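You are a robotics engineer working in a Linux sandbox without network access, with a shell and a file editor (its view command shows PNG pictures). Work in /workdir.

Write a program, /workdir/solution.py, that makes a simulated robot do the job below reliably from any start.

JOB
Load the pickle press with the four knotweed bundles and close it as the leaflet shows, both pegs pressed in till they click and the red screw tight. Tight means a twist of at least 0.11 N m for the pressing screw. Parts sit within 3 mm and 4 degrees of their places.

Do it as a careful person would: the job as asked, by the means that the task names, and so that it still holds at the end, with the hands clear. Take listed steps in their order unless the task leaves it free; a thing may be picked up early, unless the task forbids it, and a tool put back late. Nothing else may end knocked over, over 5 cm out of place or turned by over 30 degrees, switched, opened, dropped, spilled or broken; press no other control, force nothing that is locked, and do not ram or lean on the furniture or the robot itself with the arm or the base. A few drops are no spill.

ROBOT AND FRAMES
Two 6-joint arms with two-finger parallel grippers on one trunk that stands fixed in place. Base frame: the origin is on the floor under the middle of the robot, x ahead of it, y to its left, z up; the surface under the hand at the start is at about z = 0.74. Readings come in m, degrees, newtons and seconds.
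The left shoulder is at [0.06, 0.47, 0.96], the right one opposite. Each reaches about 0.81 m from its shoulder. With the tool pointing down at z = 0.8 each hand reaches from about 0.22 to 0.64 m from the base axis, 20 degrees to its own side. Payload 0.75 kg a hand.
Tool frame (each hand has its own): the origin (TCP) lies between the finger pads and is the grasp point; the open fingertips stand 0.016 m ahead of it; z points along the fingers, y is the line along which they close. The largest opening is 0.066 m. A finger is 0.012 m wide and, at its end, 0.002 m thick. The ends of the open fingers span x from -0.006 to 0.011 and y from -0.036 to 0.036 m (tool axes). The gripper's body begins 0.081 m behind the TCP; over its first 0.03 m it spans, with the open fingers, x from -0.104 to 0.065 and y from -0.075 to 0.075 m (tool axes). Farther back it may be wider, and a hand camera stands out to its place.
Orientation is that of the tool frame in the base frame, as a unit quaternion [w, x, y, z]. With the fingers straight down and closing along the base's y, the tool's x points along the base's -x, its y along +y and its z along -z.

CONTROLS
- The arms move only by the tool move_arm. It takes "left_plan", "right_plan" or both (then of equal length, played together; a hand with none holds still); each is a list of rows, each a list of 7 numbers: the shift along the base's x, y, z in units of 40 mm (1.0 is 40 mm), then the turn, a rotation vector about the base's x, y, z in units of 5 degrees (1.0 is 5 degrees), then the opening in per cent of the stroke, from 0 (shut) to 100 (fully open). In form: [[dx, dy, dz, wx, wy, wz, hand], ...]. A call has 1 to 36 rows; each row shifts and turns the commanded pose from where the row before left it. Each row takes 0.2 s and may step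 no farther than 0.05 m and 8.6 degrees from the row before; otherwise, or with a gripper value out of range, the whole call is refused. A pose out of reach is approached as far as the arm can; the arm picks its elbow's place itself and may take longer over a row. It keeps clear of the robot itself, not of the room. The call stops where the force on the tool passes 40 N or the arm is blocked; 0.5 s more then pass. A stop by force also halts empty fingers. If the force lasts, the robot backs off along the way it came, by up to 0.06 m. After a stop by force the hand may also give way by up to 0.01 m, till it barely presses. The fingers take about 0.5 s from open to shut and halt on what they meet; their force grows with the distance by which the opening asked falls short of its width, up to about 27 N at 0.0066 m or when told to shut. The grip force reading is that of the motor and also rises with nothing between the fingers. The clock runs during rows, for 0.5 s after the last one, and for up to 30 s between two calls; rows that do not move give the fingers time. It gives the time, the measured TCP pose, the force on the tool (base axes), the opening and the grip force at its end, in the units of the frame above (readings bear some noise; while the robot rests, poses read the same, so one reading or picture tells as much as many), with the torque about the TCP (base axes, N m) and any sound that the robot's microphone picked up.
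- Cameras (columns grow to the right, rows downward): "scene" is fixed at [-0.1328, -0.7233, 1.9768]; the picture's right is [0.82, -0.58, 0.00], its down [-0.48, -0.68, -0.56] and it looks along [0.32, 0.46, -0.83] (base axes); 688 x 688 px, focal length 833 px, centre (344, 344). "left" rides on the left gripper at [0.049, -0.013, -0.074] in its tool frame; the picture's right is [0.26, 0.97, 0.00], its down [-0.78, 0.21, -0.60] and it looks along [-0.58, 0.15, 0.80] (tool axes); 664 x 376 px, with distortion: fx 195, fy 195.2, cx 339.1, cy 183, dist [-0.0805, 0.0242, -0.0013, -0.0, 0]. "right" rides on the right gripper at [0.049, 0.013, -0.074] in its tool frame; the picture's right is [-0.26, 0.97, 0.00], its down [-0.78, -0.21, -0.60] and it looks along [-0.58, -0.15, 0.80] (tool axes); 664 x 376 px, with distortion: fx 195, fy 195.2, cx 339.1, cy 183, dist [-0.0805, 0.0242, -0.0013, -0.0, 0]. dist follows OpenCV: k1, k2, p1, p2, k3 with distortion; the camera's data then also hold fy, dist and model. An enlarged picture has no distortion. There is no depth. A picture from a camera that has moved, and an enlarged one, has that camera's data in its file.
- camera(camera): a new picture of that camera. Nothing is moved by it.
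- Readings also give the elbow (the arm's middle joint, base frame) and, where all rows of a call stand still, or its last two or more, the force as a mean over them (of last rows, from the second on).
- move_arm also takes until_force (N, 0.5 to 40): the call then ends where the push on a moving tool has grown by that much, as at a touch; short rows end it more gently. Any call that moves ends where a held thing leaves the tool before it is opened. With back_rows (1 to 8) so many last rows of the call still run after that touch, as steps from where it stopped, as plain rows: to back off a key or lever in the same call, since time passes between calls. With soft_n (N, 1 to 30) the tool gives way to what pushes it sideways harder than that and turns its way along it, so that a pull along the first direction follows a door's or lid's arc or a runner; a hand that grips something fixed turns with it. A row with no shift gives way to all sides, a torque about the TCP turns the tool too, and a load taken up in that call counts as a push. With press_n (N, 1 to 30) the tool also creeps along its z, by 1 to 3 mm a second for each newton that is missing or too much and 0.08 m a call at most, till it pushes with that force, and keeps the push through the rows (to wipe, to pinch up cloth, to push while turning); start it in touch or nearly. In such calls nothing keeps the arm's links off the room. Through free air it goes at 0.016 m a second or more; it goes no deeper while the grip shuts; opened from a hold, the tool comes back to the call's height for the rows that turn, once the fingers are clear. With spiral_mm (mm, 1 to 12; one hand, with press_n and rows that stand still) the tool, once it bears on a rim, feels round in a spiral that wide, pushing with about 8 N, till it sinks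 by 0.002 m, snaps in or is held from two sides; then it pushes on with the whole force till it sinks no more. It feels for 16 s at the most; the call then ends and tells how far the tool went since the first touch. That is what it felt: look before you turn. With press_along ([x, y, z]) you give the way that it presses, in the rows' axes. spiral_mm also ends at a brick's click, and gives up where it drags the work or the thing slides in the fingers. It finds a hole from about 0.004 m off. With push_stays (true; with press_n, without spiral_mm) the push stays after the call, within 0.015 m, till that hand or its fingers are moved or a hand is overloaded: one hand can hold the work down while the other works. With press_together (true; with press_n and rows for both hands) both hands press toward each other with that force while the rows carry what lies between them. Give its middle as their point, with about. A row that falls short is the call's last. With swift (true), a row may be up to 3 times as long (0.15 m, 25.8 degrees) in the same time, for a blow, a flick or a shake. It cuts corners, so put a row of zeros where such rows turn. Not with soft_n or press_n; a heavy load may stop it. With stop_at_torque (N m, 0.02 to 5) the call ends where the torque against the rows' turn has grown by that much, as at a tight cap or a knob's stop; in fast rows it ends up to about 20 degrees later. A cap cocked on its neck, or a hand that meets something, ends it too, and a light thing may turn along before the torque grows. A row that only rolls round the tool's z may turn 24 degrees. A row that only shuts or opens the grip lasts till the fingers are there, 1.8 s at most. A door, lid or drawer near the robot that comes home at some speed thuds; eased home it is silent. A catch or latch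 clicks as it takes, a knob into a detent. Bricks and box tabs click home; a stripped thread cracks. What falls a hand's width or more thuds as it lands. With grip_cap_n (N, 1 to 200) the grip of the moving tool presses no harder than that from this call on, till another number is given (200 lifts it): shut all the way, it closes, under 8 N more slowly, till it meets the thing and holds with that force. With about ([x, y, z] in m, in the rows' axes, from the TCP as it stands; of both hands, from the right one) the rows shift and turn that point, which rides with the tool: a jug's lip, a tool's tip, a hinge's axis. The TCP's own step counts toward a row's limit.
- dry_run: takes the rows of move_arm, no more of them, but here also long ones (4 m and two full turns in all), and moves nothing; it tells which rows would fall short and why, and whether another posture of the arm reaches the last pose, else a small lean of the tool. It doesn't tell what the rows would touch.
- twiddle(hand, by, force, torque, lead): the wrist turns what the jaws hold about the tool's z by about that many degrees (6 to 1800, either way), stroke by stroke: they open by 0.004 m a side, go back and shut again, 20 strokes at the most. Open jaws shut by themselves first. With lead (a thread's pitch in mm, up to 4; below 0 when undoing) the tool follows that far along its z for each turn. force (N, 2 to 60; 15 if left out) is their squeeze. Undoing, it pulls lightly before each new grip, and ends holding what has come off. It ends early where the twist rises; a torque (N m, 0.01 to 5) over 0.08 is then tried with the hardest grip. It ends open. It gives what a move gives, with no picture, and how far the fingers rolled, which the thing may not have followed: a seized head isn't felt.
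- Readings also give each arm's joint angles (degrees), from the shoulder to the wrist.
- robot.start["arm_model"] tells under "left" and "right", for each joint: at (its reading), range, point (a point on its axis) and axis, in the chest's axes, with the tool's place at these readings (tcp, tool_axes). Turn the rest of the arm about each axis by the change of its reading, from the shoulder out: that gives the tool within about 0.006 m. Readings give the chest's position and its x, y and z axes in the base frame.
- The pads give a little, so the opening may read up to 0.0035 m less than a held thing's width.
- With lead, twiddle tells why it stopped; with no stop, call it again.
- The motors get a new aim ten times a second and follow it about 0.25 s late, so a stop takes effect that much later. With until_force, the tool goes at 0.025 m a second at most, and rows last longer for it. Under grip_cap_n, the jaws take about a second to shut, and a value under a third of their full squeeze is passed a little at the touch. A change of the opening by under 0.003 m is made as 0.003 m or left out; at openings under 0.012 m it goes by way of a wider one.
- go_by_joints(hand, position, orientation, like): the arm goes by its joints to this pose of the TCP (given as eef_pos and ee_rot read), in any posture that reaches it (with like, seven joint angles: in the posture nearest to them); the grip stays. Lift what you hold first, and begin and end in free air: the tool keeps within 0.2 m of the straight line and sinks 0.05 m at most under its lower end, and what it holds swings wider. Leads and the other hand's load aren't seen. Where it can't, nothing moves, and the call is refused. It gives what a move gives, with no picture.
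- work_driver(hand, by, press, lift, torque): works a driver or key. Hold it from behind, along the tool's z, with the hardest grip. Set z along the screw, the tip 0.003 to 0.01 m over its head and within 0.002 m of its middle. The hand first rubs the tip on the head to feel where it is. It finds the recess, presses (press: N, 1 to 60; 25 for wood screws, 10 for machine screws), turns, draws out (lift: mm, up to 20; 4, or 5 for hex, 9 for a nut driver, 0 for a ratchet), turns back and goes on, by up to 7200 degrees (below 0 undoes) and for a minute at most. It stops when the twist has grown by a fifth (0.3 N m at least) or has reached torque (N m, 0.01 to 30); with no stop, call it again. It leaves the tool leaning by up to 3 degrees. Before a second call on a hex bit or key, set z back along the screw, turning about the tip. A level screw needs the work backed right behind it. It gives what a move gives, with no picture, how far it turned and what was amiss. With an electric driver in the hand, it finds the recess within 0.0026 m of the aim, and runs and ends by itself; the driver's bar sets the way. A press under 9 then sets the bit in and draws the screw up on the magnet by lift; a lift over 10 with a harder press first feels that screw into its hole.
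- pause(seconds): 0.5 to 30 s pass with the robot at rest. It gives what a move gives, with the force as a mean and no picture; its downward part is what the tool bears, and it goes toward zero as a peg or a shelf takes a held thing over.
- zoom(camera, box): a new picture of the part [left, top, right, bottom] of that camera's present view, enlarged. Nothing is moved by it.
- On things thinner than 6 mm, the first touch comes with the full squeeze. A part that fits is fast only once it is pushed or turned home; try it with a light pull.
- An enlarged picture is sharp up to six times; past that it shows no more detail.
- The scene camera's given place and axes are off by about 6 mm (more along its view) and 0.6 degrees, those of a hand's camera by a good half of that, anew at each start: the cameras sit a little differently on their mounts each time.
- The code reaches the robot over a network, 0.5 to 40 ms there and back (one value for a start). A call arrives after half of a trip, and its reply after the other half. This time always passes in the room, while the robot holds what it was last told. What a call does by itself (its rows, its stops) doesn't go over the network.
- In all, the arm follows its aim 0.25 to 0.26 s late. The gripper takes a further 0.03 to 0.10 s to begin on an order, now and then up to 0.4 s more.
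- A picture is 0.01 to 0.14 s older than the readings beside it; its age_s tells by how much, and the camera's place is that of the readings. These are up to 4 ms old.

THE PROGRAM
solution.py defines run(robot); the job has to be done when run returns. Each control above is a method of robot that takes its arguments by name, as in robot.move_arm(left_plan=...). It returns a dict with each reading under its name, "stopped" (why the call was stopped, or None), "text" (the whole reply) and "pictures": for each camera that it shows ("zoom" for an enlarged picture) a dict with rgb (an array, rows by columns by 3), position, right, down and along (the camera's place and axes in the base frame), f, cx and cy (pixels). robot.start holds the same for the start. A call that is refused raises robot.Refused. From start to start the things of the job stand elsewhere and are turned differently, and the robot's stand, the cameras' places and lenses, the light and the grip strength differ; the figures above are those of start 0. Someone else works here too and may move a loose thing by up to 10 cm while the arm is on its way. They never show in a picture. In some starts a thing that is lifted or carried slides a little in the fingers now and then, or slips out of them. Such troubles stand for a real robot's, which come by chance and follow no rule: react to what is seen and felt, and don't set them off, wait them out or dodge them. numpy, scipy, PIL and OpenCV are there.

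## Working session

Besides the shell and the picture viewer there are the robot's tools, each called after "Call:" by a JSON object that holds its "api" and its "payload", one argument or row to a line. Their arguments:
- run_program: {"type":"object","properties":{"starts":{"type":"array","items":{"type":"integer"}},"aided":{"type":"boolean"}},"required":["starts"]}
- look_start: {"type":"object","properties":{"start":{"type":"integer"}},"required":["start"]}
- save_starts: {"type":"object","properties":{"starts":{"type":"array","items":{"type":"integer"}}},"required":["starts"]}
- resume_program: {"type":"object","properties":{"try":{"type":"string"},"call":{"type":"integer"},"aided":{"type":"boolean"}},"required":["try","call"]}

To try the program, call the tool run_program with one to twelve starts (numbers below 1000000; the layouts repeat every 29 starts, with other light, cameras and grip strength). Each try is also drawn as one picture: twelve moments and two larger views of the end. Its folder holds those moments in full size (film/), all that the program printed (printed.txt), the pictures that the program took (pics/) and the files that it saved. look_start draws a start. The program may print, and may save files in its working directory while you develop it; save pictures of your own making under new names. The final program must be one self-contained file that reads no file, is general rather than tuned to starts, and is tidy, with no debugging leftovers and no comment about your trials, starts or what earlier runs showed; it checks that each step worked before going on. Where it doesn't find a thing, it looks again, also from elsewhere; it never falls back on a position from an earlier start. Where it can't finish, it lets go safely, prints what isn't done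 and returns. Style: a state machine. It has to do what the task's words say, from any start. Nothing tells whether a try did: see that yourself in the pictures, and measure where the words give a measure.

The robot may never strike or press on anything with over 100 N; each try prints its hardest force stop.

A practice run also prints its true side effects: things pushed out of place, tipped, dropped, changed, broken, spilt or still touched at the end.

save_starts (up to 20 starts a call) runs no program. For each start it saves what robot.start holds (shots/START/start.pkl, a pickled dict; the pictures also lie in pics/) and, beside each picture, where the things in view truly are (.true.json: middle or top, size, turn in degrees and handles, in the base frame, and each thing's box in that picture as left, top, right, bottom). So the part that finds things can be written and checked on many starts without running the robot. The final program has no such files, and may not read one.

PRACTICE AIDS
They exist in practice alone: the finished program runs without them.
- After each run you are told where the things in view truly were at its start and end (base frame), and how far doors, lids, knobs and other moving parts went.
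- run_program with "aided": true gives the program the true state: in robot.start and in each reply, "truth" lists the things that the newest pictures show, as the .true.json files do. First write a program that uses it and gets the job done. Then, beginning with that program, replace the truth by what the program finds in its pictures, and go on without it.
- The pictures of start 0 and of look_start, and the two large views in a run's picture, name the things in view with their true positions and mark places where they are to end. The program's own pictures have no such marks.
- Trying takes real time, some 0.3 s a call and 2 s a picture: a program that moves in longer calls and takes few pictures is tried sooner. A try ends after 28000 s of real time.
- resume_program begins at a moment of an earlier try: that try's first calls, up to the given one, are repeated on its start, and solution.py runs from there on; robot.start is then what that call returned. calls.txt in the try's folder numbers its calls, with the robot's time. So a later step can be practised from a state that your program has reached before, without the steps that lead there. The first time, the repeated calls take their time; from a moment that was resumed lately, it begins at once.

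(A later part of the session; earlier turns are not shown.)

```bash
cd /workdir; cat src/e_map.py src/f_eyes.py
```

```text
# ---------------------------------------------------------------- cameras and the map of the table

class Thing:
    """Something on the table. Its pose is relative to its carrier (a hand or another thing) if it has one."""

    def __init__(self, name, shape):
        self.name, self.shape = name, shape
        self.carrier, self.local = None, None
        self.last_seen, self.misses = None, []

    @property
    def pose(self):
        return self.local if self.carrier is None else self.carrier.pose @ self.local

    @property
    def known(self):
        return self.local is not None and (self.carrier is None or self.carrier.known)

    @property
    def root(self):
        """The hand or loose thing with which it moves."""
        return self if self.carrier is None else getattr(self.carrier, "root", self.carrier)


class Camera:
    """A camera whose readings are off by `local`: a turn about, and a shift of, the frame that it rides on."""

    known, carrier = True, None

    def __init__(self, robot, name, read):
        self.robot, self.name, self.read = robot, name, read
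        self.lens = robot.start["pictures"][name]
        self.size = np.array(self.lens["rgb"].shape[1::-1])
        self.rated_mount = self.mount = inverse(read) @ camera_pose(self.lens)
        self.local = np.eye(4)

    def true(self, read):
        return pose(self.local[:3, :3] @ read[:3, :3], read[:3, 3] + self.local[:3, 3])

    def as_read(self, poses):
        out = moved(poses, -self.local[:3, 3])
        out[..., :3, :3] = self.local[:3, :3].T @ out[..., :3, :3]
        return out

    @property
    def pose(self):
        return self.true(self.read)

    def drift(self):
        """Covariance by which its error may have changed since this was last asked."""
        return np.zeros((6, 6))

    def box_around(self, points):
        """The part of the plain picture that shows these points, or None."""
        seen = apply(inverse(self.pose @ self.mount), points)
        rays = seen[:, :2] / np.maximum(seen[:, 2:], 0.01)
        square = np.minimum((rays ** 2).sum(1, keepdims=True), 3.0)
        first, second = self.lens.get("dist", (0, 0))[:2]
        pixels = rays * (1 + first * square + second * square ** 2) * self.lens["f"] + (self.lens["cx"], self.lens["cy"])
        low, high = np.clip(pixels.min(0) - 3, 0, self.size), np.clip(pixels.max(0) + 3, 0, self.size)
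        if (high - low).min() < 6:
            return None
        half = np.maximum(high - low, self.size / 6) / 2
        middle = np.clip((low + high) / 2, half, self.size - half)
        return np.r_[middle - half, middle + half]

    def view(self, box=None):
        box = np.r_[0, 0, self.size] if box is None else box
        picture = self.robot.zoom(camera=self.name, box=[int(round(side)) for side in box])["pictures"]["zoom"]
        self.read = camera_pose(picture) @ inverse(self.rated_mount)
        return View.of(picture, self.pose @ self.mount)

    def wide_view(self):
        """The whole view at twice the plain picture's sharpness, pieced together from its quarters."""
        half = self.size // 2
        quarters = [self.view(np.r_[half * (i, j), half * (i + 1, j + 1)]) for j in (0, 1) for i in (0, 1)]
        whole = self.view()
        focal, centre, size = 2 * whole.focal, 2 * whole.centre + 0.5, 2 * whole.size
        rgb = cv2.resize(whole.rgb, size, interpolation=cv2.INTER_CUBIC)
        for part in quarters:
            scale = focal / part.focal
            placing = np.column_stack([scale * np.eye(2), centre - scale * part.centre])
            cv2.warpAffine(part.rgb, placing, size, rgb, cv2.INTER_LINEAR, cv2.BORDER_TRANSPARENT)
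        return View(rgb, focal, centre, whole.camera)

    def mask(self, view, held=False):
        """Hide from a view what the robot itself covers."""


class Hand(Camera):
    """An arm's gripper with its camera. Its pose is that of the tool."""

    def __init__(self, robot, side):
        self.arm = Arm(robot, side)
        super().__init__(robot, side, self.arm.tool)
        self.load, self.grasp = None, None
        self.last_posture = self.arm.posture

    @property
    def read(self):
        return self.arm.tool

    @read.setter
    def read(self, tool):
        self.arm.tool, self.arm.posture = tool, self.arm.postures(tool)

    def drift(self):
        change = np.nan_to_num(norm((self.arm.posture - self.last_posture) * [1, 1, 1, 1, 1, 0.4]))
        self.last_posture = self.arm.posture
        return spread(min(0.07 * change, 6.0), min(0.016 * change, 1.4))

    def load_points(self):
        """Points on what it holds, in the tool frame."""
        return apply(self.load.local, self.load.shape.skin) if self.load else np.zeros((0, 3))

    def obstacles(self, tool):
        """The shapes and poses of the hand, its forearm and its load when the tool is at a pose."""
        elbow, wrist = self.arm.joints(self.arm.postures(self.as_read(tool)))
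        found = [(hand_shape(self.arm.width), tool)]
        if np.isfinite(elbow).all():
            found.append((FOREARM, pose(align(X, elbow - wrist), wrist)))
        return found + ([(self.load.shape, tool @ self.load.local)] if self.load else [])

    def mask(self, view, held=False):
        view.hide(fingers(self.arm.width, margin=0.7) + finger_roots(self.arm.width), self.pose)
        if self.load and not held:
            shape = self.load.shape
            view.hide([grown(piece, min(0.025 * shape.radius, 2 * MM)) for piece in shape.solids], self.load.pose)

    def calibrate(self):
        """Find where the camera really sits on the hand from the outline of the fingers."""
        tool, doubt, worst = np.eye(4), spread(3.5, 0.35), 1.0
        for opening in (Arm.OPEN, 0.03):
            width = self.arm.grip(opening)
            tips = Shape(-WHITE, fingers(width, (0, 30)))
            view = self.view(self.box_around(apply(self.pose, block(20, 500 * width + 20, (-14, 24)))))
            view.camera = self.rated_mount
            heights = [shift(z=z) for z in range(-9, 10)]
            guess = Sweep(view, tips, 0.7 * MM, 0.1).peaks(heights, (X, Y), 10 * MM, points=90)[0][1]
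            guess = guess if opening == Arm.OPEN else tool
            view.hide(fingers(width, (29, 64), 1.5), guess)
            fit = Fit(view, tips, tool, doubt, guess)
            tool, doubt, worst = fit.pose, fit.covariance, min(worst, fit.match)
        self.mount = inverse(tool) @ self.rated_mount
        return worst > 0.65


class Map:
    """Keeps the things' poses and the cameras' errors in step with one another (a Kalman filter).

    Each has six numbers in the state: the twist by which its local pose may be off, in its carrier's axes.
    """

    def __init__(self, cameras, things):
        self.slots = {item: slice(6 * i, 6 * i + 6) for i, item in enumerate([*cameras, *things])}
        self.covariance = np.zeros((6 * len(self.slots),) * 2)
        for camera in cameras:
            self.loosen(camera, spread(6, 3.5) if isinstance(camera, Hand) else spread(9, 0.7))

    @staticmethod
    def _axes(carrier):
        return np.eye(6) if carrier is None else np.kron(np.eye(2), carrier.pose[:3, :3])

    def loosen(self, item, covariance):
        axes = self._axes(item.carrier)
        self.covariance[self.slots[item], self.slots[item]] += axes.T @ covariance @ axes

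    def _riding(self, item, point):
        """How the state moves a frame at point that is fixed to item."""
        rows = np.zeros((6, len(self.covariance)))
        while item is not None:
            lever = np.eye(6)
            lever[:3, 3:] = np.cross(np.eye(3), point - item.pose[:3, 3]).T
            rows[:, self.slots[item]] = lever @ self._axes(item.carrier)
            item = item.carrier
        return rows

    def enter(self, thing, at, covariance, beside=None, carrier=None):
        """Put a thing on the map, loose or with a carrier; beside names what its pose was reckoned from."""
        slot = self.slots[thing]
        rows = self._axes(carrier).T @ (self._riding(beside, at[:3, 3]) - self._riding(carrier, at[:3, 3]))
        shared = rows @ self.covariance
        own = shared @ rows.T
        self.covariance[slot], self.covariance[:, slot] = shared, shared.T
        self.covariance[slot, slot] = own
        thing.carrier, thing.local = carrier, at if carrier is None else inverse(carrier.pose) @ at
        self.loosen(thing, covariance)

    @staticmethod
    def forget(thing):
        thing.last_seen, thing.carrier, thing.local = thing.pose, None, None

    def height_doubt(self, camera):
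        """What a camera's error adds to the covariance of a guess that a thing lies flat at some height."""
        self.loosen(camera, camera.drift())
        own = self.covariance[self.slots[camera], self.slots[camera]]
        return np.diag(np.diag(own) * [0, 0, 2, 1, 1, 0])

    def doubt(self, camera, thing):
        """Covariance of a thing's pose as seen from a camera, and the rows that give it."""
        for item in (camera, thing.root):
            if isinstance(item, Hand):
                self.loosen(item, item.drift())
        point = thing.pose[:3, 3]
        rows = self._riding(thing, point) - self._riding(camera, point)
        ray = point - (camera.pose @ camera.mount)[:3, 3]
        flaws = spread(0.15 + 1.0 * norm(ray), 0.3)
        flaws[:3, :3] += np.outer(ray, ray) * (0.003 + 0.4 * MM / thing.shape.radius) ** 2
        return rows @ self.covariance @ rows.T + flaws, rows

    def absorb(self, fit, prior, rows):
        gain = self.covariance @ rows.T @ np.linalg.inv(prior)
        change = gain @ fit.twist
        self.covariance -= gain @ (prior - fit.covariance) @ gain.T
        self.covariance = (self.covariance + self.covariance.T) / 2
        for item, slot in self.slots.items():
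            if item.local is not None:
                item.local = nudged(item.local, change[slot])


# ---------------------------------------------------------------- finding things

WORK_AREA = np.array([[0.16, -0.68], [0.86, 0.72]])


def looks_like(view, shape, at):
    """Whether the colours within an outline are those of the shape, as against the surroundings."""
    inner = view.colour(shape, at)
    if len(inner) < 20:
        return False
    if shape in (GRID, PLATE):
        light = inner.mean(1)
        slotted = np.mean(light < np.percentile(light, 80) - 0.3) > 0.12
        return slotted == (shape is GRID)
    return True


class Eyes:
    """Takes pictures of things and keeps the map up to date."""

    def __init__(self, cameras, things):
        self.cameras, self.things = cameras, things
        self.map = Map(cameras, things)

    def support(self, points):
        """Height of the table or board under each point."""
        heights = np.full(len(points), TABLE)
        for board in self.things:
            if board.shape in BOARDS and board.known:
                over = (abs(apply(inverse(board.pose), points)[:, :2]) < board.shape.boxes[0, 1, :2]).all(1)
                heights[over] = BOARD_TOP
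        return heights

    def resting(self, shape, at, level=True):
        """The pose of a thing that lies about there, and the covariance of that guess."""
        heights = np.array([TABLE])
        if shape not in (*BOARDS, LEAFLET):
            heights = self.support(apply(at, grown(shape.points, 3 * MM)))
        at = moved(at, UP * (heights.mean() + shape.rest[2, 3] - at[2, 3]))
        lean = 6 if shape.radius < 0.06 else 2.5
        if level and np.ptp(heights) == 0:
            return at, spread((60, 60, 0.6), (0.4, 0.4, 30)) + spread(0, (0, 0, 7 * (shape is SCREW)), at)
        return at, spread((60, 60, 5), (lean, lean, 30))

    def _clear(self, camera, view, thing):
        """Mark in a view what may stand in front of a thing."""
        camera.mask(view, held=thing.carrier is camera)
        view.blockers = [(other.pose, other.shape.opaque) for other in self.things
                         if other.known and other is not thing and other.shape not in BOARDS
                         and other.carrier is not camera]
        view.blockers += [(hand.pose, hand_shape(hand.arm.width).boxes) for hand in self.cameras
                          if isinstance(hand, Hand) and hand is not camera]
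        return view

    def picture(self, camera, thing, poses, margin):
        """A close view that shows a thing at any of some poses and a margin (m) round it, or None."""
        points = apply(np.array(poses), thing.shape.bounds).reshape(-1, 1, 3)
        box = camera.box_around((points + margin * np.array([X, -X, Y, -Y])).reshape(-1, 3))
        if box is None:
            return None
        view = camera.view(box)
        distance = norm(poses[0][:3, 3] - view.camera[:3, 3])
        return self._clear(camera, view.coarser(distance / thing.shape.grain), thing)

    @staticmethod
    def seek(view, shape, poses, span, axes=(X, Y)):
        """The pose that suits a view best, among some poses shifted by up to span along two axes."""
        distance = norm(poses[0][:3, 3] - view.camera[:3, 3])
        step = max(span / 12, 2 * distance / view.focal)
        return Sweep(view, shape.guises[0], step, distance).peaks(poses, axes, span)[0][1]

    def scatter(self, view, shape, expected, prior):
        """A few poses that suit a view, out of many that are spread over a prior."""
        ray = unit(expected[:3, 3] - view.camera[:3, 3])
        twists = np.random.default_rng(0).multivariate_normal(np.zeros(6), 2 * prior, (3, 16))
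        twists[..., :3] = (twists[..., :3] @ ray)[..., None] * ray
        span = np.clip(3 * np.sqrt(np.linalg.eigvalsh(prior[:3, :3])[-1]), 6 * MM, 0.04)
        return [self.seek(view, shape, [nudged(expected, twist) for twist in group], span, align(UP, ray).T[:2])
                for group in twists]

    def measure(self, camera, thing, expected, prior, span, swing):
        """Fit a thing in a close picture, seeking it within span (m) and swing (degrees) on the level."""
        shape = thing.shape
        count = int(np.radians(swing) * shape.radius / max(span / 6, 2 * MM))
        poses = [turned(expected, UP, angle) for angle in np.linspace(-swing, swing, 2 * count + 3)[1:-1]]
        view = self.picture(camera, thing, poses, max(span + 2 * MM, 8 * MM + 0.15 * shape.radius))
        return view and Fit.best(view, shape, expected, prior, (None, self.seek(view, shape, poses, span)))

    @staticmethod
    def convincing(fit, shape):
        return fit is not None and fit.merit() >= shape.fair - 0.23 and fit.shown >= 0.06 and fit.surprise < 6

    def _astray(self, view, thing, prior):
        """How far a thing may have slid or tipped unnoticed, and where a view suggests that it is then."""
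        shape, at = thing.shape, thing.pose
        if isinstance(thing.carrier, Hand):
            tool, swivel = thing.carrier.pose, shape in (PLATE, LID)
            pinch, slide = tool @ shift(2.6, 0, 10), 4 + 0.1 * norm(thing.local[:3, 3]) / MM
            poses = [pinch @ spin(Y, pitch) @ inverse(pinch) @ at @ spin(UP, yaw)
                     for pitch in range(-18, 19, 6) for yaw in (range(-20, 21, 5) if swivel else [0])]
            return (spread((slide, 0.6, slide), (1.5, 8, 1.5), tool) + spread(0, (0, 0, 8 * swivel), at),
                    [self.seek(view, shape, group, 9 * MM, tool[:3, ::2].T[:2]) for group in (poses, [at])])
        if thing.carrier and shape is SCREW:
            return spread(3, (3, 3, 40)), [self.seek(view, shape, [turned(at, UP, yaw) for yaw in range(-90, 90, 6)], 8 * MM)]
        doubt = spread((4, 4, 5), (4, 4, 4))
        return doubt, self.scatter(view, shape, at, prior + doubt)

    def observe(self, camera, thing):
        """Look for a thing where the map has it, and correct the map. Tells whether it is there."""
        shape = thing.shape
        for _ in range(2):
            prior, rows = self.map.doubt(camera, thing)
            span = np.clip(3 * np.sqrt(np.linalg.eigvalsh(prior[:2, :2])[-1]), 3 * MM, 0.05)
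            swing = np.clip(3 * np.degrees(np.sqrt(prior[5, 5])), 1, 25)
            fit = self.measure(camera, thing, thing.pose, prior, span, swing)
            if fit is None:
                return False
            if fit.match < shape.fair and thing.carrier is not camera:
                guesses = self.scatter(fit.view, shape, thing.pose, prior)
                fit = max(fit, Fit.best(fit.view, shape, thing.pose, prior, guesses), key=Fit.merit)
            if fit.match < shape.fair or fit.surprise > 3.5:
                doubt, guesses = self._astray(fit.view, thing, prior)
                other = Fit.best(fit.view, shape, thing.pose, prior + doubt, [fit.pose, *guesses])
                gain = other.merit() - fit.merit() + 0.1 * (fit.surprise > 3.5)
                if gain > 0.4 * (1 - shape.fair) + 0.03 and other.match > shape.fair - 0.1:
                    self.map.loosen(thing, doubt)
                    fit, prior = other, prior + doubt
            if not self.convincing(fit, shape):
                return False
            self.map.absorb(fit, prior, rows)
            if span < 0.4 * shape.radius:
                break
        return True

    def pinpoint(self, hand, thing, point):
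        """Bring a hand's camera into step with the part of a thing round a point. Tells whether that is there."""
        box = hand.box_around(point + block(24, 24, 12))
        if box is None:
            return False
        view = hand.view(box)
        ray = point - view.camera[:3, 3]
        view = self._clear(hand, view.coarser(norm(ray) / (0.17 * MM)), thing)
        self.map.loosen(hand, spread((1.2, 1.2, 0.2), 0, pose(align(UP, ray))))
        prior, rows = self.map.doubt(hand, thing)
        fit = Fit(view, thing.shape, thing.pose, prior)
        if fit.match > 0.6:
            self.map.absorb(fit, prior, rows)
        return fit.match > 0.6

    def shares(self, hand, tools, thing, at, blockers=()):
        """How much of a thing's outline at a pose a hand would see from each of some tool poses."""
        focal = hand.lens["f"] / 2.1
        view = View(np.zeros((*hand.size[::-1] // 2, 3), np.uint8), focal, hand.size / 4, hand.pose @ hand.mount)
        self._clear(hand, view, thing)
        view.blockers += [(place, shape.opaque) for shape, place in blockers]
        shares = []
        for tool in tools:
            view.camera = tool @ hand.mount
            shown, whole = (len(view.outline(thing.shape, at, 3, whole)[0]) for whole in (False, True))
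            shares.append(min(shown / max(whole, 1), 0.92))
        return np.array(shares)

    def candidates(self, view, shape, area):
        """Likely poses (score, pose) of a shape lying within an area, the best first."""
        eye = view.camera[:3, 3]
        cell = np.clip(0.3 * (eye[2] - TABLE), 0.06, 0.36)
        step = max(2 * MM, shape.radius / (36 if shape is TUB else 22))
        yaws = np.arange(0, shape.period, min(np.degrees(2 * step / shape.radius), 12))
        counts = np.ceil((area[1] - area[0]) / cell).astype(int)
        half = (area[1] - area[0]) / counts / 2
        sweeps, found = {}, []
        for index in np.ndindex(*counts):
            middle = np.r_[area[0] + (2 * np.array(index) + 1) * half, TABLE + 4 * MM]
            seen = apply(inverse(view.camera), middle)
            if seen[2] < 0.04 or not view.inside(view.pixels(seen), -cell * view.focal / seen[2] / 2):
                continue
            band = round(2 * np.log2(seen[2]))
            if band not in sweeps:
                sweeps[band] = Sweep(view, shape, step, 2 ** (band / 2))
            poses = [moved(spin(UP, yaw) @ shape.rest, middle) for yaw in yaws]
            found += sweeps[band].peaks(poses, (X, Y), half.max(), 4, 24 if shape.radius < 0.06 else 48)
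        return sorted((peak for peak in found if peak[0] > 0.28), key=lambda peak: -peak[0])

    def _taken(self, shape, at):
        return any(other.known and other.shape is shape and box_distance(other.pose, shape.boxes, at[:3, 3]) < 3 * MM
                   for other in self.things)

    def confirm(self, camera, thing, at):
        """Take a close look at a candidate, and put the thing on the map if that is what it is."""
        shape = thing.shape
        expected, prior = self.resting(shape, at)
        prior = prior + self.map.height_doubt(camera)
        fit = self.measure(camera, thing, expected, prior, 8 * MM + 0.08 * shape.radius, 15 if shape.radius < 0.06 else 4)
        if fit is None:
            return False
        options = [(fit.match + 0.1, fit, True)]
        for level, flip in [(False, 0)] + [(True, 180)] * (shape is PRESS_BOARD):
            expected, prior = self.resting(shape, turned(fit.pose, UP, flip), level)
            other = Fit.best(fit.view, shape, expected, prior + self.map.height_doubt(camera),
                             [turned(fit.pose, UP, flip)])
            options.append((other.match + 0.1 * level, other, level))
        _, best, level = max(options, key=lambda option: option[0])
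        if not (best.match > 0.62 and best.shown > 0.4 and best.surprise < 6 and looks_like(fit.view, shape, best.pose)):
            return False
        if self._taken(shape, best.pose):
            return False
        found = best.pose
        if shape.period == 180 and thing.last_seen is not None and found[:3, 0] @ thing.last_seen[:3, 0] < 0:
            found = found @ spin(UP, 180)
        flat = moved(spin(UP, yaw_of(found)) @ shape.rest, found[:3, 3])
        self.map.enter(thing, *self.resting(shape, flat, level))
        prior, rows = self.map.doubt(camera, thing)
        self.map.absorb(Fit.best(fit.view, shape, thing.pose, prior, [found]), prior, rows)
        return True

    def search(self, camera, things, area=WORK_AREA):
        """Look over an area for things whose places are not known. Tells whether all were found."""
        view = camera.wide_view()
        camera.mask(view)
        for shape in dict.fromkeys(thing.shape for thing in things):
            missing = [thing for thing in things if thing.shape is shape and not thing.known]
            for other in self.things:
                if missing and other.known and other.shape not in BOARDS:
                    view.hide(other.shape.solids if other.shape in (LEAFLET, BUNDLE) else other.shape.blocks, other.pose)
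            tried = []
            for _, at in self.candidates(view, shape, area) if missing else []:
                spot = at[:3, 3]
                if self._taken(shape, at) or any(norm(spot - other) < 0.015 for other in tried):
                    continue
                tried.append(spot)
                if self.confirm(camera, missing[0], at):
                    missing.pop(0)
                if not missing or len(tried) >= 10:
                    break
        return all(thing.known for thing in things)
```

```bash
cd /workdir; cat src/g_planner.py
```

```text
# ---------------------------------------------------------------- grasps and ways

DOWN = spin(Y, 180)


class Grasp:
    """A way to hold a shape: the tool's pose in the shape's frame, the width held and the opening to come with.

    The fingers pinch at spot (mm), back mm from their tips. They start out pointing down on the resting shape
    and closing along y; yaw turns them, roll tips them sideways and lean swings them about their closing line.
    cost tells how ill the grasp suits fitting the thing into the press.
    """

    def __init__(self, spot, back, width, opening, yaw=0, lean=0, roll=0, cost=0.0, rest=np.eye(4)):
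        self.tool = (pose(rest[:3, :3].T) @ shift(*spot) @ spin(UP, yaw) @ DOWN @ spin(X, roll) @ spin(Y, lean)
                     @ shift(-2.6, 0, back - 16))
        self.width, self.opening, self.cost = width * MM, opening * MM, cost
        self.yaw, self.lean, self.roll = yaw, lean, roll

    def narrowed(self):
        """This grasp for tight places: less wide open and less deep."""
        other = copy(self)
        other.tool, other.opening = backed(self.tool, 1.5), min(self.opening, self.width + 4.5 * MM)
        return other


def flat_grasps(spot, back, width, opening, yaws):
    return [Grasp(spot, back, width, opening, yaw, lean) for yaw in yaws for lean in range(-45, 46, 9)]


def knob_grasps(height, width):
    """On a round knob. With the fingers closing lengthwise the camera sees both ends of the tub."""
    return [Grasp((0, 0, height), 6, width, width + 18, yaw, lean, cost=1.5 * np.cos(np.radians(yaw)) ** 2)
            for yaw in range(0, 360, 30) for lean in range(-45, 46, 9)]


def bundle_grasps():
    """Across the middle, tipped sideways onto the flats; or upright, in the middle or off it."""
    grasps = []
    for yaw in (90, -90):
        for lean in range(-48, 49, 8):
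            grasps += [Grasp((0, 0, 0), 5.5, 28.4, 35, yaw, lean, roll) for roll in (-23, 23)]
            grasps += [Grasp((0, y, 0), 5.5, 30, 42, yaw, lean) for y in (-31, 0, 31)]
    return grasps


def lying_grasps(spot, back, width, opening, yaw, leans=range(-48, 49, 8), rolls=(0,), fitting=False):
    """On a lying peg or screw, both ways round. One for fitting leans over the head and has the camera on the stem."""
    return [Grasp(spot, back, width, opening, yaw + flip, lean * way, roll, rest=PEG.rest,
                  cost=((lean - 38) / 20) ** 2 if fitting and way == 1 and lean >= 16 else np.inf)
            for flip, way in ((0, 1), (180, -1)) for lean in leans for roll in rolls]


GRASPS = {
    TUB: [grasp for y in (-52, 52) for grasp in flat_grasps((0, y, 58), 12, 4, 26, (0, 180))],
    GRID: flat_grasps((0, 0, 19), 8, 12, 32, (90, -90)),
    PLATE: knob_grasps(14.5, 28),
    LID: knob_grasps(19.5, 38),
    BUNDLE: bundle_grasps(),
    PEG: (lying_grasps((0, -1.5, 0), 4, 20, 33, -90, rolls=(-18, 0, 18), fitting=True)
          + lying_grasps((0, 7.9, 0), 4, 30.8, 43, 0)
          + lying_grasps((0, 16, 0), 3.5, 8.9, 19, -90, range(-48, 1, 8))),
    SCREW: (lying_grasps((0, -0.6, 0), 5, 56, 66, -90, fitting=True)
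            + lying_grasps((0, 15.3, 0), 5, 48.6, 62, 0)
            + lying_grasps((0, 24, 0), 5, 14.4, 27, -90, range(-48, 17, 8))
            + lying_grasps((21.5, -0.6, 0), 5, 15.8, 29, 0, range(0, 49, 8))
            + lying_grasps((-21.5, -0.6, 0), 5, 15.8, 29, 180, range(0, 49, 8))),
}
RELEASE = 4 * MM
HAND_POINTS = np.vstack([lattice(piece, 22 * MM) for piece in HAND_BODY])
BODY_MARGIN = 5 * MM


@lru_cache(maxsize=64)
def finger_points(opening):
    pieces = [piece.reshape(2, 2, 2, 3).swapaxes(0, 2) for piece in fingers(opening, (0, 24))]
    coarse = [piece.reshape(2, 2, 2, 3) for piece in fingers(opening, (24, 56))] + finger_roots(opening)
    return np.vstack([lattice(piece, 6 * MM) for piece in pieces] + [lattice(piece, 12 * MM) for piece in coarse])


def stalk_distance(at, points):
    """Distance from points to a bundle."""
    local = apply(inverse(at), points.reshape(-1, 3)).reshape(points.shape)
    across = np.max([abs(local[..., 0] * np.cos(a) + local[..., 2] * np.sin(a))
                     for a in np.radians((30, 90, 150))], axis=0)
    return np.maximum(np.maximum(across - 13.7 * MM, norm(local[..., ::2]) - 15 * MM), abs(local[..., 1]) - 45 * MM)


class Room:
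    """What the hands have to keep clear of: the table and some shapes at their poses."""

    def __init__(self, obstacles):
        self.obstacles = obstacles

    def distance(self, points):
        """The least distance of each set of points (the last but one axis) from anything."""
        nearest = points[..., 2] - TABLE
        for shape, at in self.obstacles:
            close = norm(points - at[:3, 3]) < shape.radius + 0.04
            if close.any():
                found = (stalk_distance(at, points[close]) if shape is BUNDLE
                         else box_distance(at, shape.boxes, points[close]))
                nearest[close] = np.minimum(nearest[close], found)
        return nearest.min(-1)

    def leeway(self, points):
        """The least distance of each set of points from anything but the boards' decks, as seen from above."""
        corner, cell = np.array([-0.2, -1.0]), 2 * MM
        plan = np.ones((1000, 700), np.uint8)
        for shape, at in self.obstacles:
            for piece in shape.blocks[shape in BOARDS:]:
                cv2.fillConvexPoly(plan, cv2.convexHull(np.int32((apply(at, piece)[:, :2] - corner) / cell)), 0)
        x, y = np.moveaxis(np.int32((points[..., :2] - corner) / cell), -1, 0)
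        return cell * cv2.distanceTransform(plan, cv2.DIST_L2, 5)[y, x].min(-1)

    def clearance(self, tools, opening, load=np.zeros((0, 3))):
        """The least gap at each of some tool poses; load holds the points of a held thing in the tool frame."""
        points = np.vstack([finger_points(opening), load])
        return np.minimum(self.distance(apply(tools, points)), self.distance(apply(tools, HAND_POINTS)) - BODY_MARGIN)


def backed(tools, mm):
    return tools @ shift(z=-mm)


def raised(tools, mm):
    return moved(tools, UP * mm * MM)


def strain(hand, tools, lift=30):
    """How awkward some tool poses and the ways to them are for an arm; infinite where it cannot do them."""
    postures = hand.arm.postures(hand.as_read(np.stack([tools, backed(tools, 45), raised(tools, lift)])))
    slack = hand.arm.slack(postures).min(0)
    swing = np.nan_to_num(np.ptp(postures, axis=0).max(-1), nan=99)
    bend = np.nan_to_num(postures[..., 2].min(0))
    cost = (3 * np.exp(-np.maximum(slack, 0) / 8) + 8 * np.exp(-bend / 18)
            + (angle_between(tools[..., :3, 2], -UP) / 45) ** 2)
    return np.where((slack > 0) & (swing < 45), cost, np.inf)


def crowding(gaps):
    return np.where(gaps > -1.5 * MM, 2 * np.exp(-np.maximum(gaps, -2 * MM) / (2.5 * MM)), np.inf)


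def pick_cost(room, tool, grasp):
    return crowding(room.clearance(np.array([backed(tool, mm) for mm in (0, 10, 25)]), grasp.opening).min())


def place_cost(room, tool, grasp):
    held = room.clearance(np.array([raised(tool, mm) for mm in (0, 15, 35)]), grasp.width)
    freed = room.clearance(np.array([backed(tool, mm) for mm in (0, 12, 30)]), grasp.width + RELEASE)
    return crowding(min(held.min(), freed.min() + 1.5 * MM))


class Plan:
    """One hand takes a thing with a grasp and puts it at one of some goals, given by its index."""

    def __init__(self, hand, grasp, choice, cost):
        self.hand, self.grasp, self.choice, self.cost = hand, grasp, choice, cost


def cheapest(bounds, extra, limit=400):
    """The index with the least sum of a cheap bound and a dear extra cost, and that sum."""
    best, least = None, np.inf
    for flat in np.argsort(bounds, axis=None)[:limit]:
        index = np.unravel_index(flat, bounds.shape)
        if not bounds[index] < least - 0.1:
            break
        cost = bounds[index] + extra(*index)
        if cost < least:
            best, least = index, cost
    return best, least


class Planner:
    """Weighs the ways to move a shape about a room. Tables of costs have a row per hand and a column per grasp."""

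    def __init__(self, room, hands, grasps):
        self.room, self.hands, self.grasps = room, hands, grasps
        self.tools = np.array([grasp.tool for grasp in grasps])
        self.misfits = np.array([grasp.cost for grasp in grasps])

    def strains(self, poses, lift=30):
        return np.array([strain(hand, poses[..., None, :, :] @ self.tools, lift) for hand in self.hands])

    def pick_cost(self, at, g):
        return pick_cost(self.room, at @ self.tools[g], self.grasps[g])

    def place_cost(self, at, g):
        return place_cost(self.room, at @ self.tools[g], self.grasps[g])

    def takes(self, thing):
        """The costs of taking a thing from where it lies; grasps like those that missed it cost more."""
        costs = self.strains(thing.pose)
        for g in np.flatnonzero(np.isfinite(costs).any(0)):
            costs[:, g] += self.pick_cost(thing.pose, g)
        for hand, grasp in thing.misses:
            apart = np.array([gap(grasp.tool, tool) for tool in self.tools]) / [15 * MM, 25]
            costs[self.hands.index(hand)] += 0.5 + 2.5 * np.exp(-norm(apart) ** 2)
        return costs

    def puts(self, goals, lift, surcharges):
        """The least costs of putting it at one of the goals, and which goal that is."""
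        bounds = self.strains(goals, lift) + self.misfits + np.reshape(surcharges, (-1, 1))
        costs = np.full((len(self.hands), len(self.grasps)), np.inf)
        choices = np.zeros(costs.shape, int)
        crowded = lru_cache(maxsize=None)(lambda goal, g: self.place_cost(goals[goal], g))
        for h, g in np.ndindex(costs.shape):
            index, costs[h, g] = cheapest(bounds[h, :, g], lambda goal: crowded(goal, g))
            choices[h, g] = index[0] if index else 0
        return costs, choices

    def direct(self, takes, puts):
        costs = takes + puts[0]
        h, g = np.unravel_index(costs.argmin(), costs.shape)
        return Plan(self.hands[h], self.grasps[g], puts[1][h, g], costs[h, g])

    def relay(self, takes, puts, stages, stranded):
        """The plan to set the shape down at a stage from which it goes on best, or else at the least stranded cost."""
        strains, legs = self.strains(stages), {}
        bounds = (strains + takes[:, None]).min((0, 2)) + np.minimum((strains + puts[0][:, None]).min((0, 2)), stranded)

        def excess(s):
            legs[s], first = cheapest(strains[:, s] + takes, lambda _, g: self.place_cost(stages[s], g), 12)
            second = cheapest(strains[:, s] + puts[0], lambda _, g: self.pick_cost(stages[s], g), 12)[1]
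            return first + min(second, stranded[s]) - bounds[s]

        index, cost = cheapest(bounds, excess, 60)
        if index is None:
            return Plan(None, None, None, np.inf)
        h, g = legs[index[0]]
        return Plan(self.hands[h], self.grasps[g], index[0], cost)


def free_way(room, hand, target):
    """Postures that lead a hand to a target pose clear of everything, as low as that allows."""
    arm, load = hand.arm, hand.load_points()
    start, goal = arm.goal, arm.postures(hand.as_read(target))
    if arm.slack(goal) < -5:
        raise Setback(f"the {arm.side} arm cannot reach there")
    ends = arm.poses(np.array([start, goal]))
    opening = max(arm.width, arm.opening)
    gaps = room.clearance(np.array([hand.true(end) for end in ends]), opening, load)
    inward = unit((arm.shoulder - ends[:, :3, 3]) * [1, 1, 0])
    for lift, pull in [(None, 0)] + [(lift, pull) for lift in (0, 0.025, 0.05, 0.09, 0.15) for pull in (0, 0.06, 0.14)]:
        corners = [start, goal]
        if lift is not None:
            rise = ends[:, 2, 3].max() + lift - ends[:, 2, 3]
            corners[1:1] = arm.postures(moved(ends, rise[:, None] * UP + pull * inward))
            if arm.slack(np.array(corners[1:3])).min() < -5:
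                continue
        path = np.vstack([np.linspace(a, b, int((abs(b - a) * [3, 3, 2, 1, 1, 0.7]).max() / 7) + 2)
                          for a, b in zip(corners, corners[1:])])
        tools = arm.poses(path)
        needed = (gaps - 2 * MM + 0.25 * norm(tools[:, None, :3, 3] - ends[:, :3, 3])).min(1)
        needed = np.minimum(needed, 30 * MM if hand.load else 20 * MM)
        if (room.clearance(np.array([hand.true(tool) for tool in tools]), opening, load) >= needed).all():
            return corners[1:]
    raise Setback(f"the {arm.side} hand has no free way")
```

```bash
cd /workdir; cat src/h_skills.py
```

```text
# ---------------------------------------------------------------- handling things

class Worker:
    """Finds, takes, carries and sets down the things on the table."""

    def __init__(self, robot, things):
        self.robot, self.things = robot, things
        self.hands = [Hand(robot, side) for side in ("left", "right")]
        self.scene = Camera(robot, "scene", camera_pose(robot.start["pictures"]["scene"]))
        self.eyes = Eyes([self.scene, *self.hands], things)
        self.map = self.eyes.map
        self.parked, self.blocked_spots = set(), []
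        self.fumbles, self.chance = 0, np.random.default_rng(0)

    def other(self, hand):
        return self.hands[1 - self.hands.index(hand)]

    def station(self):
        """The frame on the table midway between the boards, with its y towards the bundle board."""
        left, right = (next(thing.pose[:3, 3] for thing in self.things if thing.shape is shape) for shape in BOARDS)
        return pose(align(Y, (left - right) * [1, 1, 0]), np.r_[(left + right)[:2] / 2, TABLE])

    def room(self, *ignored):
        """The room for planning with both arms folded away, and without some things."""
        obstacles = [(ROBOT_BODY, np.eye(4))]
        if all(thing.known for thing in self.things if thing.shape in BOARDS):
            obstacles.append((NEXT_TABLE, self.station()))
        for thing in self.things:
            if not isinstance(thing.root, Hand) and thing not in ignored and thing.root not in ignored:
                at = thing.pose if thing.known else thing.last_seen if thing.local is None else None
                obstacles += [] if at is None else [(thing.shape, at)]
        return Room(obstacles)

    def room_for(self, hand):
        """All that is in a hand's way just now."""
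        other = self.other(hand)
        return Room(self.room().obstacles + other.obstacles(other.pose))

    def clearances(self, hand, tools, room=None):
        """The least gap that a hand and its load would have at some tool poses; minus infinity out of reach."""
        gaps = np.full(len(tools), -np.inf)
        within = hand.arm.slack(hand.arm.postures(hand.as_read(tools))) > -3
        opening = max(hand.arm.width, hand.arm.opening)
        gaps[within] = (room or self.room_for(hand)).clearance(tools[within], opening, hand.load_points())
        return gaps

    # -- moving

    def check(self, hand, got_through=True):
        """Make sure after a move that it was not stopped and that the load is still there."""
        load = hand.load
        if load and hand.arm.width < max(0.9 * hand.grasp.width - 6 * MM, 0.5 * MM):
            self.map.forget(load)
            hand.load, load.last_seen[2, 3] = None, TABLE + load.shape.rest[2, 3]
            raise Setback(f"the {load.name} slipped out of the fingers")
        if not got_through:
            raise Setback(f"the {hand.name} arm was held back: {hand.arm.trouble}")

    def line(self, hand, target):
        self.check(hand, hand.arm.line(hand.as_read(target)))

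    def settle(self, hand, start, target, **limits):
        self.check(hand, hand.arm.settle(hand.as_read(start), hand.as_read(target), **limits))

    def retreat(self, hand):
        """Draw a hand out from among things, upwards or backwards."""
        back, options = -hand.pose[:3, 2], []
        for way in (UP, unit(UP + back), back):
            tools = np.array([moved(hand.pose, mm * MM * way) for mm in range(0, 121, 10)])
            gaps = np.minimum(self.clearances(hand, tools), 14 * MM)
            end = gaps.argmax()
            options.append((gaps[end] + 3 * np.minimum(gaps[:end + 1], MM).sum() - 3 * MM * (end + 1), end, tools[end]))
        _, end, target = max(options, key=lambda option: option[0])
        if end:
            self.line(hand, target)

    def travel(self, hand, target):
        self.parked.discard(hand)
        try:
            corners = free_way(self.room_for(hand), hand, target)
        except Setback:
            self.retreat(hand)
            corners = free_way(self.room_for(hand), hand, target)
        self.check(hand, hand.arm.follow(corners + corners[-1:] * 2))

    def park(self, hand):
        """Fold an arm back, off the table and out of the scene camera's way."""
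        if hand not in self.parked:
            inward = -np.sign(hand.arm.shoulder[1])
            rest = moved(spin(UP, 80 * inward) @ DOWN, hand.arm.shoulder + [0.03, 0.23 * inward, 0.04])
            self.travel(hand, hand.true(rest))
            self.parked.add(hand)

    # -- looking

    def look(self, hand, thing):
        """See a loose thing from where a hand is. If it is no longer in its place, look round for it."""
        if self.eyes.observe(hand, thing):
            return
        middle = thing.pose[:2, 3]
        self.map.forget(thing)
        self.eyes.search(hand, [thing], np.array([middle - 0.13, middle + 0.13]))
        raise Setback(f"the {thing.name} is not where it was")

    def face(self, hand, thing, near, toll=2.0):
        """Go to a free pose about a working pose from which a hand sees a thing well; toll weighs its distance."""
        across = unit(near[:3, 1] * [1, 1, 0])
        offsets = np.array([up * UP + side * across + ahead * np.cross(UP, across) for up in (0, 0.03, 0.07, 0.12)
                            for side in np.linspace(-0.1, 0.1, 5) for ahead in np.linspace(-0.12, 0.12, 7)])
        tools = np.array([moved(near, offset) for offset in offsets])
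        free = self.clearances(hand, tools) > 6 * MM
        if not free.any():
            raise Setback(f"the {hand.name} hand has nowhere to look from")
        merits = self.eyes.shares(hand, tools[free], thing, thing.pose) - toll * norm(offsets[free])
        self.travel(hand, tools[free][merits.argmax()])

    def posts(self, hand, point, room):
        """Free poses from which an empty hand's camera bears on a point, and how awkward each is."""
        bearing = np.degrees(np.arctan2(*(point - hand.arm.shoulder)[1::-1]))
        options = [(abs(swing) / 300 + abs(slope - 42) / 100 + distance / 500,
                    moved(spin(UP, bearing + swing) @ spin(Y, slope - 75) @ DOWN, point)
                    @ spin(Y, -15) @ shift(z=-distance - 74) @ spin(Y, 15) @ shift(-49, 0, 74))
                   for swing in range(-60, 61, 20) for slope in (30, 42, 54) for distance in (150, 190, 240)]
        costs, tools = (np.array(part) for part in zip(*options))
        hand.arm.opening = Arm.OPEN
        free = self.clearances(hand, tools, room) > 35 * MM
        return tools[free], costs[free]

    def overlook(self, spot):
        """Bring the nearer free hand to where it sees a spot on the table. Returns that hand, or None."""
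        for hand in sorted(self.hands, key=lambda hand: norm(hand.arm.shoulder[:2] - spot)):
            if not hand.load:
                self.park(self.other(hand))
                tools, costs = self.posts(hand, np.r_[spot, TABLE + 0.04], self.room_for(hand))
                if len(tools):
                    whim = self.chance.uniform(0, 0.12 * self.fumbles, len(costs))
                    self.travel(hand, tools[(costs + whim - 3 * tools[:, 2, 3]).argmin()])
                    return hand
        return None

    def inspect(self, thing):
        """Take a fresh look at a loose thing from near by."""
        hand = self.overlook(thing.pose[:2, 3])
        self.map.loosen(thing, spread(3, 3))
        if hand:
            self.look(hand, thing)

    def find(self):
        """Look for all things whose places are not known: with the scene camera, then from the hands."""
        def missing():
            return [thing for thing in self.things if thing.local is None]

        if not missing():
            return
        for hand in self.hands:
            if not hand.load:
                self.park(hand)
        if self.eyes.search(self.scene, missing()):
            return
        spots = [thing.last_seen[:2, 3] for thing in missing() if thing.last_seen is not None]
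        if any(thing.shape is BUNDLE for thing in missing()):
            spots += [(0.55, 0.4), (0.36, 0.4), (0.42, 0.05), (0.55, -0.3), (0.36, -0.4)]
        else:
            spots += [(0.55, -0.3), (0.36, -0.4), (0.42, 0.05), (0.55, 0.4), (0.36, 0.4)]
        for spot in np.array(spots):
            hand = self.overlook(spot)
            if hand and self.eyes.search(hand, missing(), np.clip([spot - 0.22, spot + 0.22], *WORK_AREA)):
                return
        raise Setback("not found: " + ", ".join(thing.name for thing in missing()))

    # -- taking and letting go

    def take(self, plan, thing):
        """Pick a thing up as planned, and see how it lies in the fingers."""
        hand, grasp = plan.hand, plan.grasp

        def tool(back):
            return backed(thing.pose @ grasp.tool, back)

        self.park(self.other(hand))
        self.retreat(hand)
        hand.arm.grip(grasp.opening)
        thing.misses.append((hand, grasp))
        self.face(hand, thing, tool(70), 1.5)
        self.look(hand, thing)
        self.travel(hand, tool(45))
        self.settle(hand, tool(45), tool(28), within=2 * MM, tries=2)
        self.look(hand, thing)
        self.settle(hand, tool(32), tool(18), within=MM, tries=4)
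        self.line(hand, tool(0))
        if norm(hand.arm.lag()) > 4 * MM:
            self.line(hand, tool(45))
            self.map.loosen(thing, spread((4, 4, 1), (1, 1, 6)))
            raise Setback(f"the fingers met something on the way to the {thing.name}")
        self.eyes.observe(hand, thing)
        seen = inverse(hand.pose) @ thing.pose
        width = hand.arm.grip(0)
        if not -4.5 * MM < width - grasp.width < 4 * MM or width < 0.5 * MM:
            hand.arm.grip(grasp.opening)
            self.line(hand, tool(45))
            self.map.loosen(thing, spread((8, 8, 1), (2, 2, 10)))
            raise Setback(f"the fingers did not close on the {thing.name} as they should")
        thing.misses.pop()
        planned = inverse(grasp.tool)
        hand.grasp, self.fumbles = copy(grasp), 0
        self.hold(hand, thing, nudged(planned, twist_to(planned, seen) * [1, 0, 1, 0, 1, 0]))
        self.line(hand, raised(hand.pose, 25))
        self.see_load(hand, hand)
        if gap(planned, thing.local)[1] < 9:
            hand.grasp.tool = inverse(thing.local)

    def hold(self, hand, thing, local):
        """Note that the fingers have closed on a thing, about at a pose in the tool frame."""
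        play = 1.2 + 0.04 / thing.shape.radius
        self.map.enter(thing, hand.pose @ local, spread((1, 0.5, 1), play, hand.pose), beside=hand, carrier=hand)
        hand.load = thing

    def see_load(self, camera, hand):
        """Measure how a hand's load lies in its fingers. Tells whether the camera could make it out."""
        self.map.loosen(hand.load, spread(0.15, 0.2))
        return self.eyes.observe(camera, hand.load)

    def lower(self, hand, target, heights, give=3.0):
        """Go down through some heights (mm) over a tool pose till something holds the hand up. Tells its height."""
        sag = min(-hand.arm.lag()[2], 0)
        for height in heights:
            self.line(hand, raised(target, height))
            if -hand.arm.lag()[2] - sag > give * MM:
                break
        return (hand.pose[2, 3] - target[2, 3]) / MM

    def release(self, hand):
        """Open the fingers a little. The load stays on the map as a loose thing."""
        self.map.enter(hand.load, hand.load.pose, spread(0, 0), beside=hand.load)
        hand.load = None
        hand.arm.grip(hand.grasp.width + RELEASE)

    def let_go(self, hand):
        tool = hand.pose
        self.release(hand)
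        self.line(hand, backed(tool, 45))

    def stages(self, thing, xs=range(-130, 121, 42), ys=range(-480, 481, 48), step=30):
        """Poses in which a thing would lie flat and free on the table or a board."""
        shape, station, found = thing.shape, self.station(), []
        for x in xs:
            for y in ys:
                for yaw in range(0, shape.period, step):
                    at = station @ shift(x, y) @ spin(UP, yaw) @ shape.rest
                    outline = apply(at, grown(shape.skin, 10 * MM))
                    heights = self.eyes.support(outline)
                    if (np.ptp(heights) == 0 and apply(inverse(station), outline)[:, 0].min() > -0.17
                            and all(norm(at[:2, 3] - spot) > 0.025 for spot in self.blocked_spots)):
                        found.append(moved(at, UP * (heights[0] - TABLE)))
        found = np.reshape(found, (-1, 4, 4))
        leeway = self.room(thing).leeway(apply(found, shape.skin))
        found = found[leeway >= min(18 * MM, leeway.max(initial=0) - 4 * MM)]
        return np.vstack([found, found @ spin(UP, 180)]) if shape.period == 180 else found

    def set_down(self, hand, goal):
        """Lay the load down at a free place."""
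        thing = hand.load

        def tool(height):
            return raised(goal @ inverse(thing.local), height)

        self.park(self.other(hand))
        self.travel(hand, tool(32))
        self.see_load(hand, hand)
        self.settle(hand, tool(32), tool(18), within=2 * MM, tries=2)
        self.see_load(hand, hand)
        if self.lower(hand, tool(0), (8, 4, 0, -3, -6, -9, -12)) > 5 + len(self.blocked_spots):
            self.blocked_spots.append(goal[:2, 3])
            self.line(hand, tool(32))
            raise Setback(f"the {thing.name} met something on the way down")
        self.let_go(hand)
        self.map.loosen(thing, spread((3, 3, 2), (2, 2, 4)))

    def onward(self, hand, goals, lift, surcharges=0):
        """The plan for putting a load, as it now lies in the fingers, at one of some goals."""
        hand.grasp.tool = inverse(hand.load.local)
        planner = Planner(self.room(), [hand], [hand.grasp])
        planner.misfits[:] = 0
        return planner.direct(0, planner.puts(goals, lift, surcharges))

    def put_aside(self, hand):
        """Set a load down near the middle of the table."""
        stages = self.stages(hand.load)
        plan = self.onward(hand, stages, 32, 8 * norm(stages[:, :2, 3] - self.station()[:2, 3]))
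        if np.isinf(plan.cost):
            raise Setback(f"there is no place to put the {hand.load.name} down")
        self.set_down(hand, stages[plan.choice])

    def first_leg(self, thing, goals, lift, surcharges):
        """How best to take a loose thing towards one of some goals, and where to set it down on the way, if at all."""
        for grasps in (GRASPS[thing.shape], [grasp.narrowed() for grasp in GRASPS[thing.shape]]):
            planner = Planner(self.room(thing), self.hands, grasps)
            takes, puts = planner.takes(thing), planner.puts(goals, lift, surcharges)
            plan = planner.direct(takes, puts)
            if plan.cost >= 9 and np.isfinite(takes).any():
                stages = self.stages(thing)
                relay = planner.relay(takes, puts, stages, 30 + 50 * norm(stages[:, :2, 3] - goals[0, :2, 3]))
                if relay.cost + 1 < plan.cost:
                    return relay, stages[relay.choice]
            if np.isfinite(plan.cost):
                return plan, None
        self.inspect(thing)
        raise Setback(f"no hand can bring the {thing.name} to its place")

    def fetch(self, thing, goals, lift, surcharges=0):
        """Get a thing into a hand that can put it at one of some goals, by way of the table if need be."""
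        for hand in self.hands:
            if hand.load is thing and self.fumbles < 3:
                self.see_load(hand, hand)
                plan = self.onward(hand, goals, lift, surcharges)
                if plan.cost < 12:
                    return plan
            if hand.load:
                self.put_aside(hand)
        for _ in range(3):
            plan, stage = self.first_leg(thing, goals, lift, surcharges)
            self.take(plan, thing)
            if stage is None:
                return plan
            self.set_down(plan.hand, stage)
        raise Setback(f"the {thing.name} does not come to lie handily")
```

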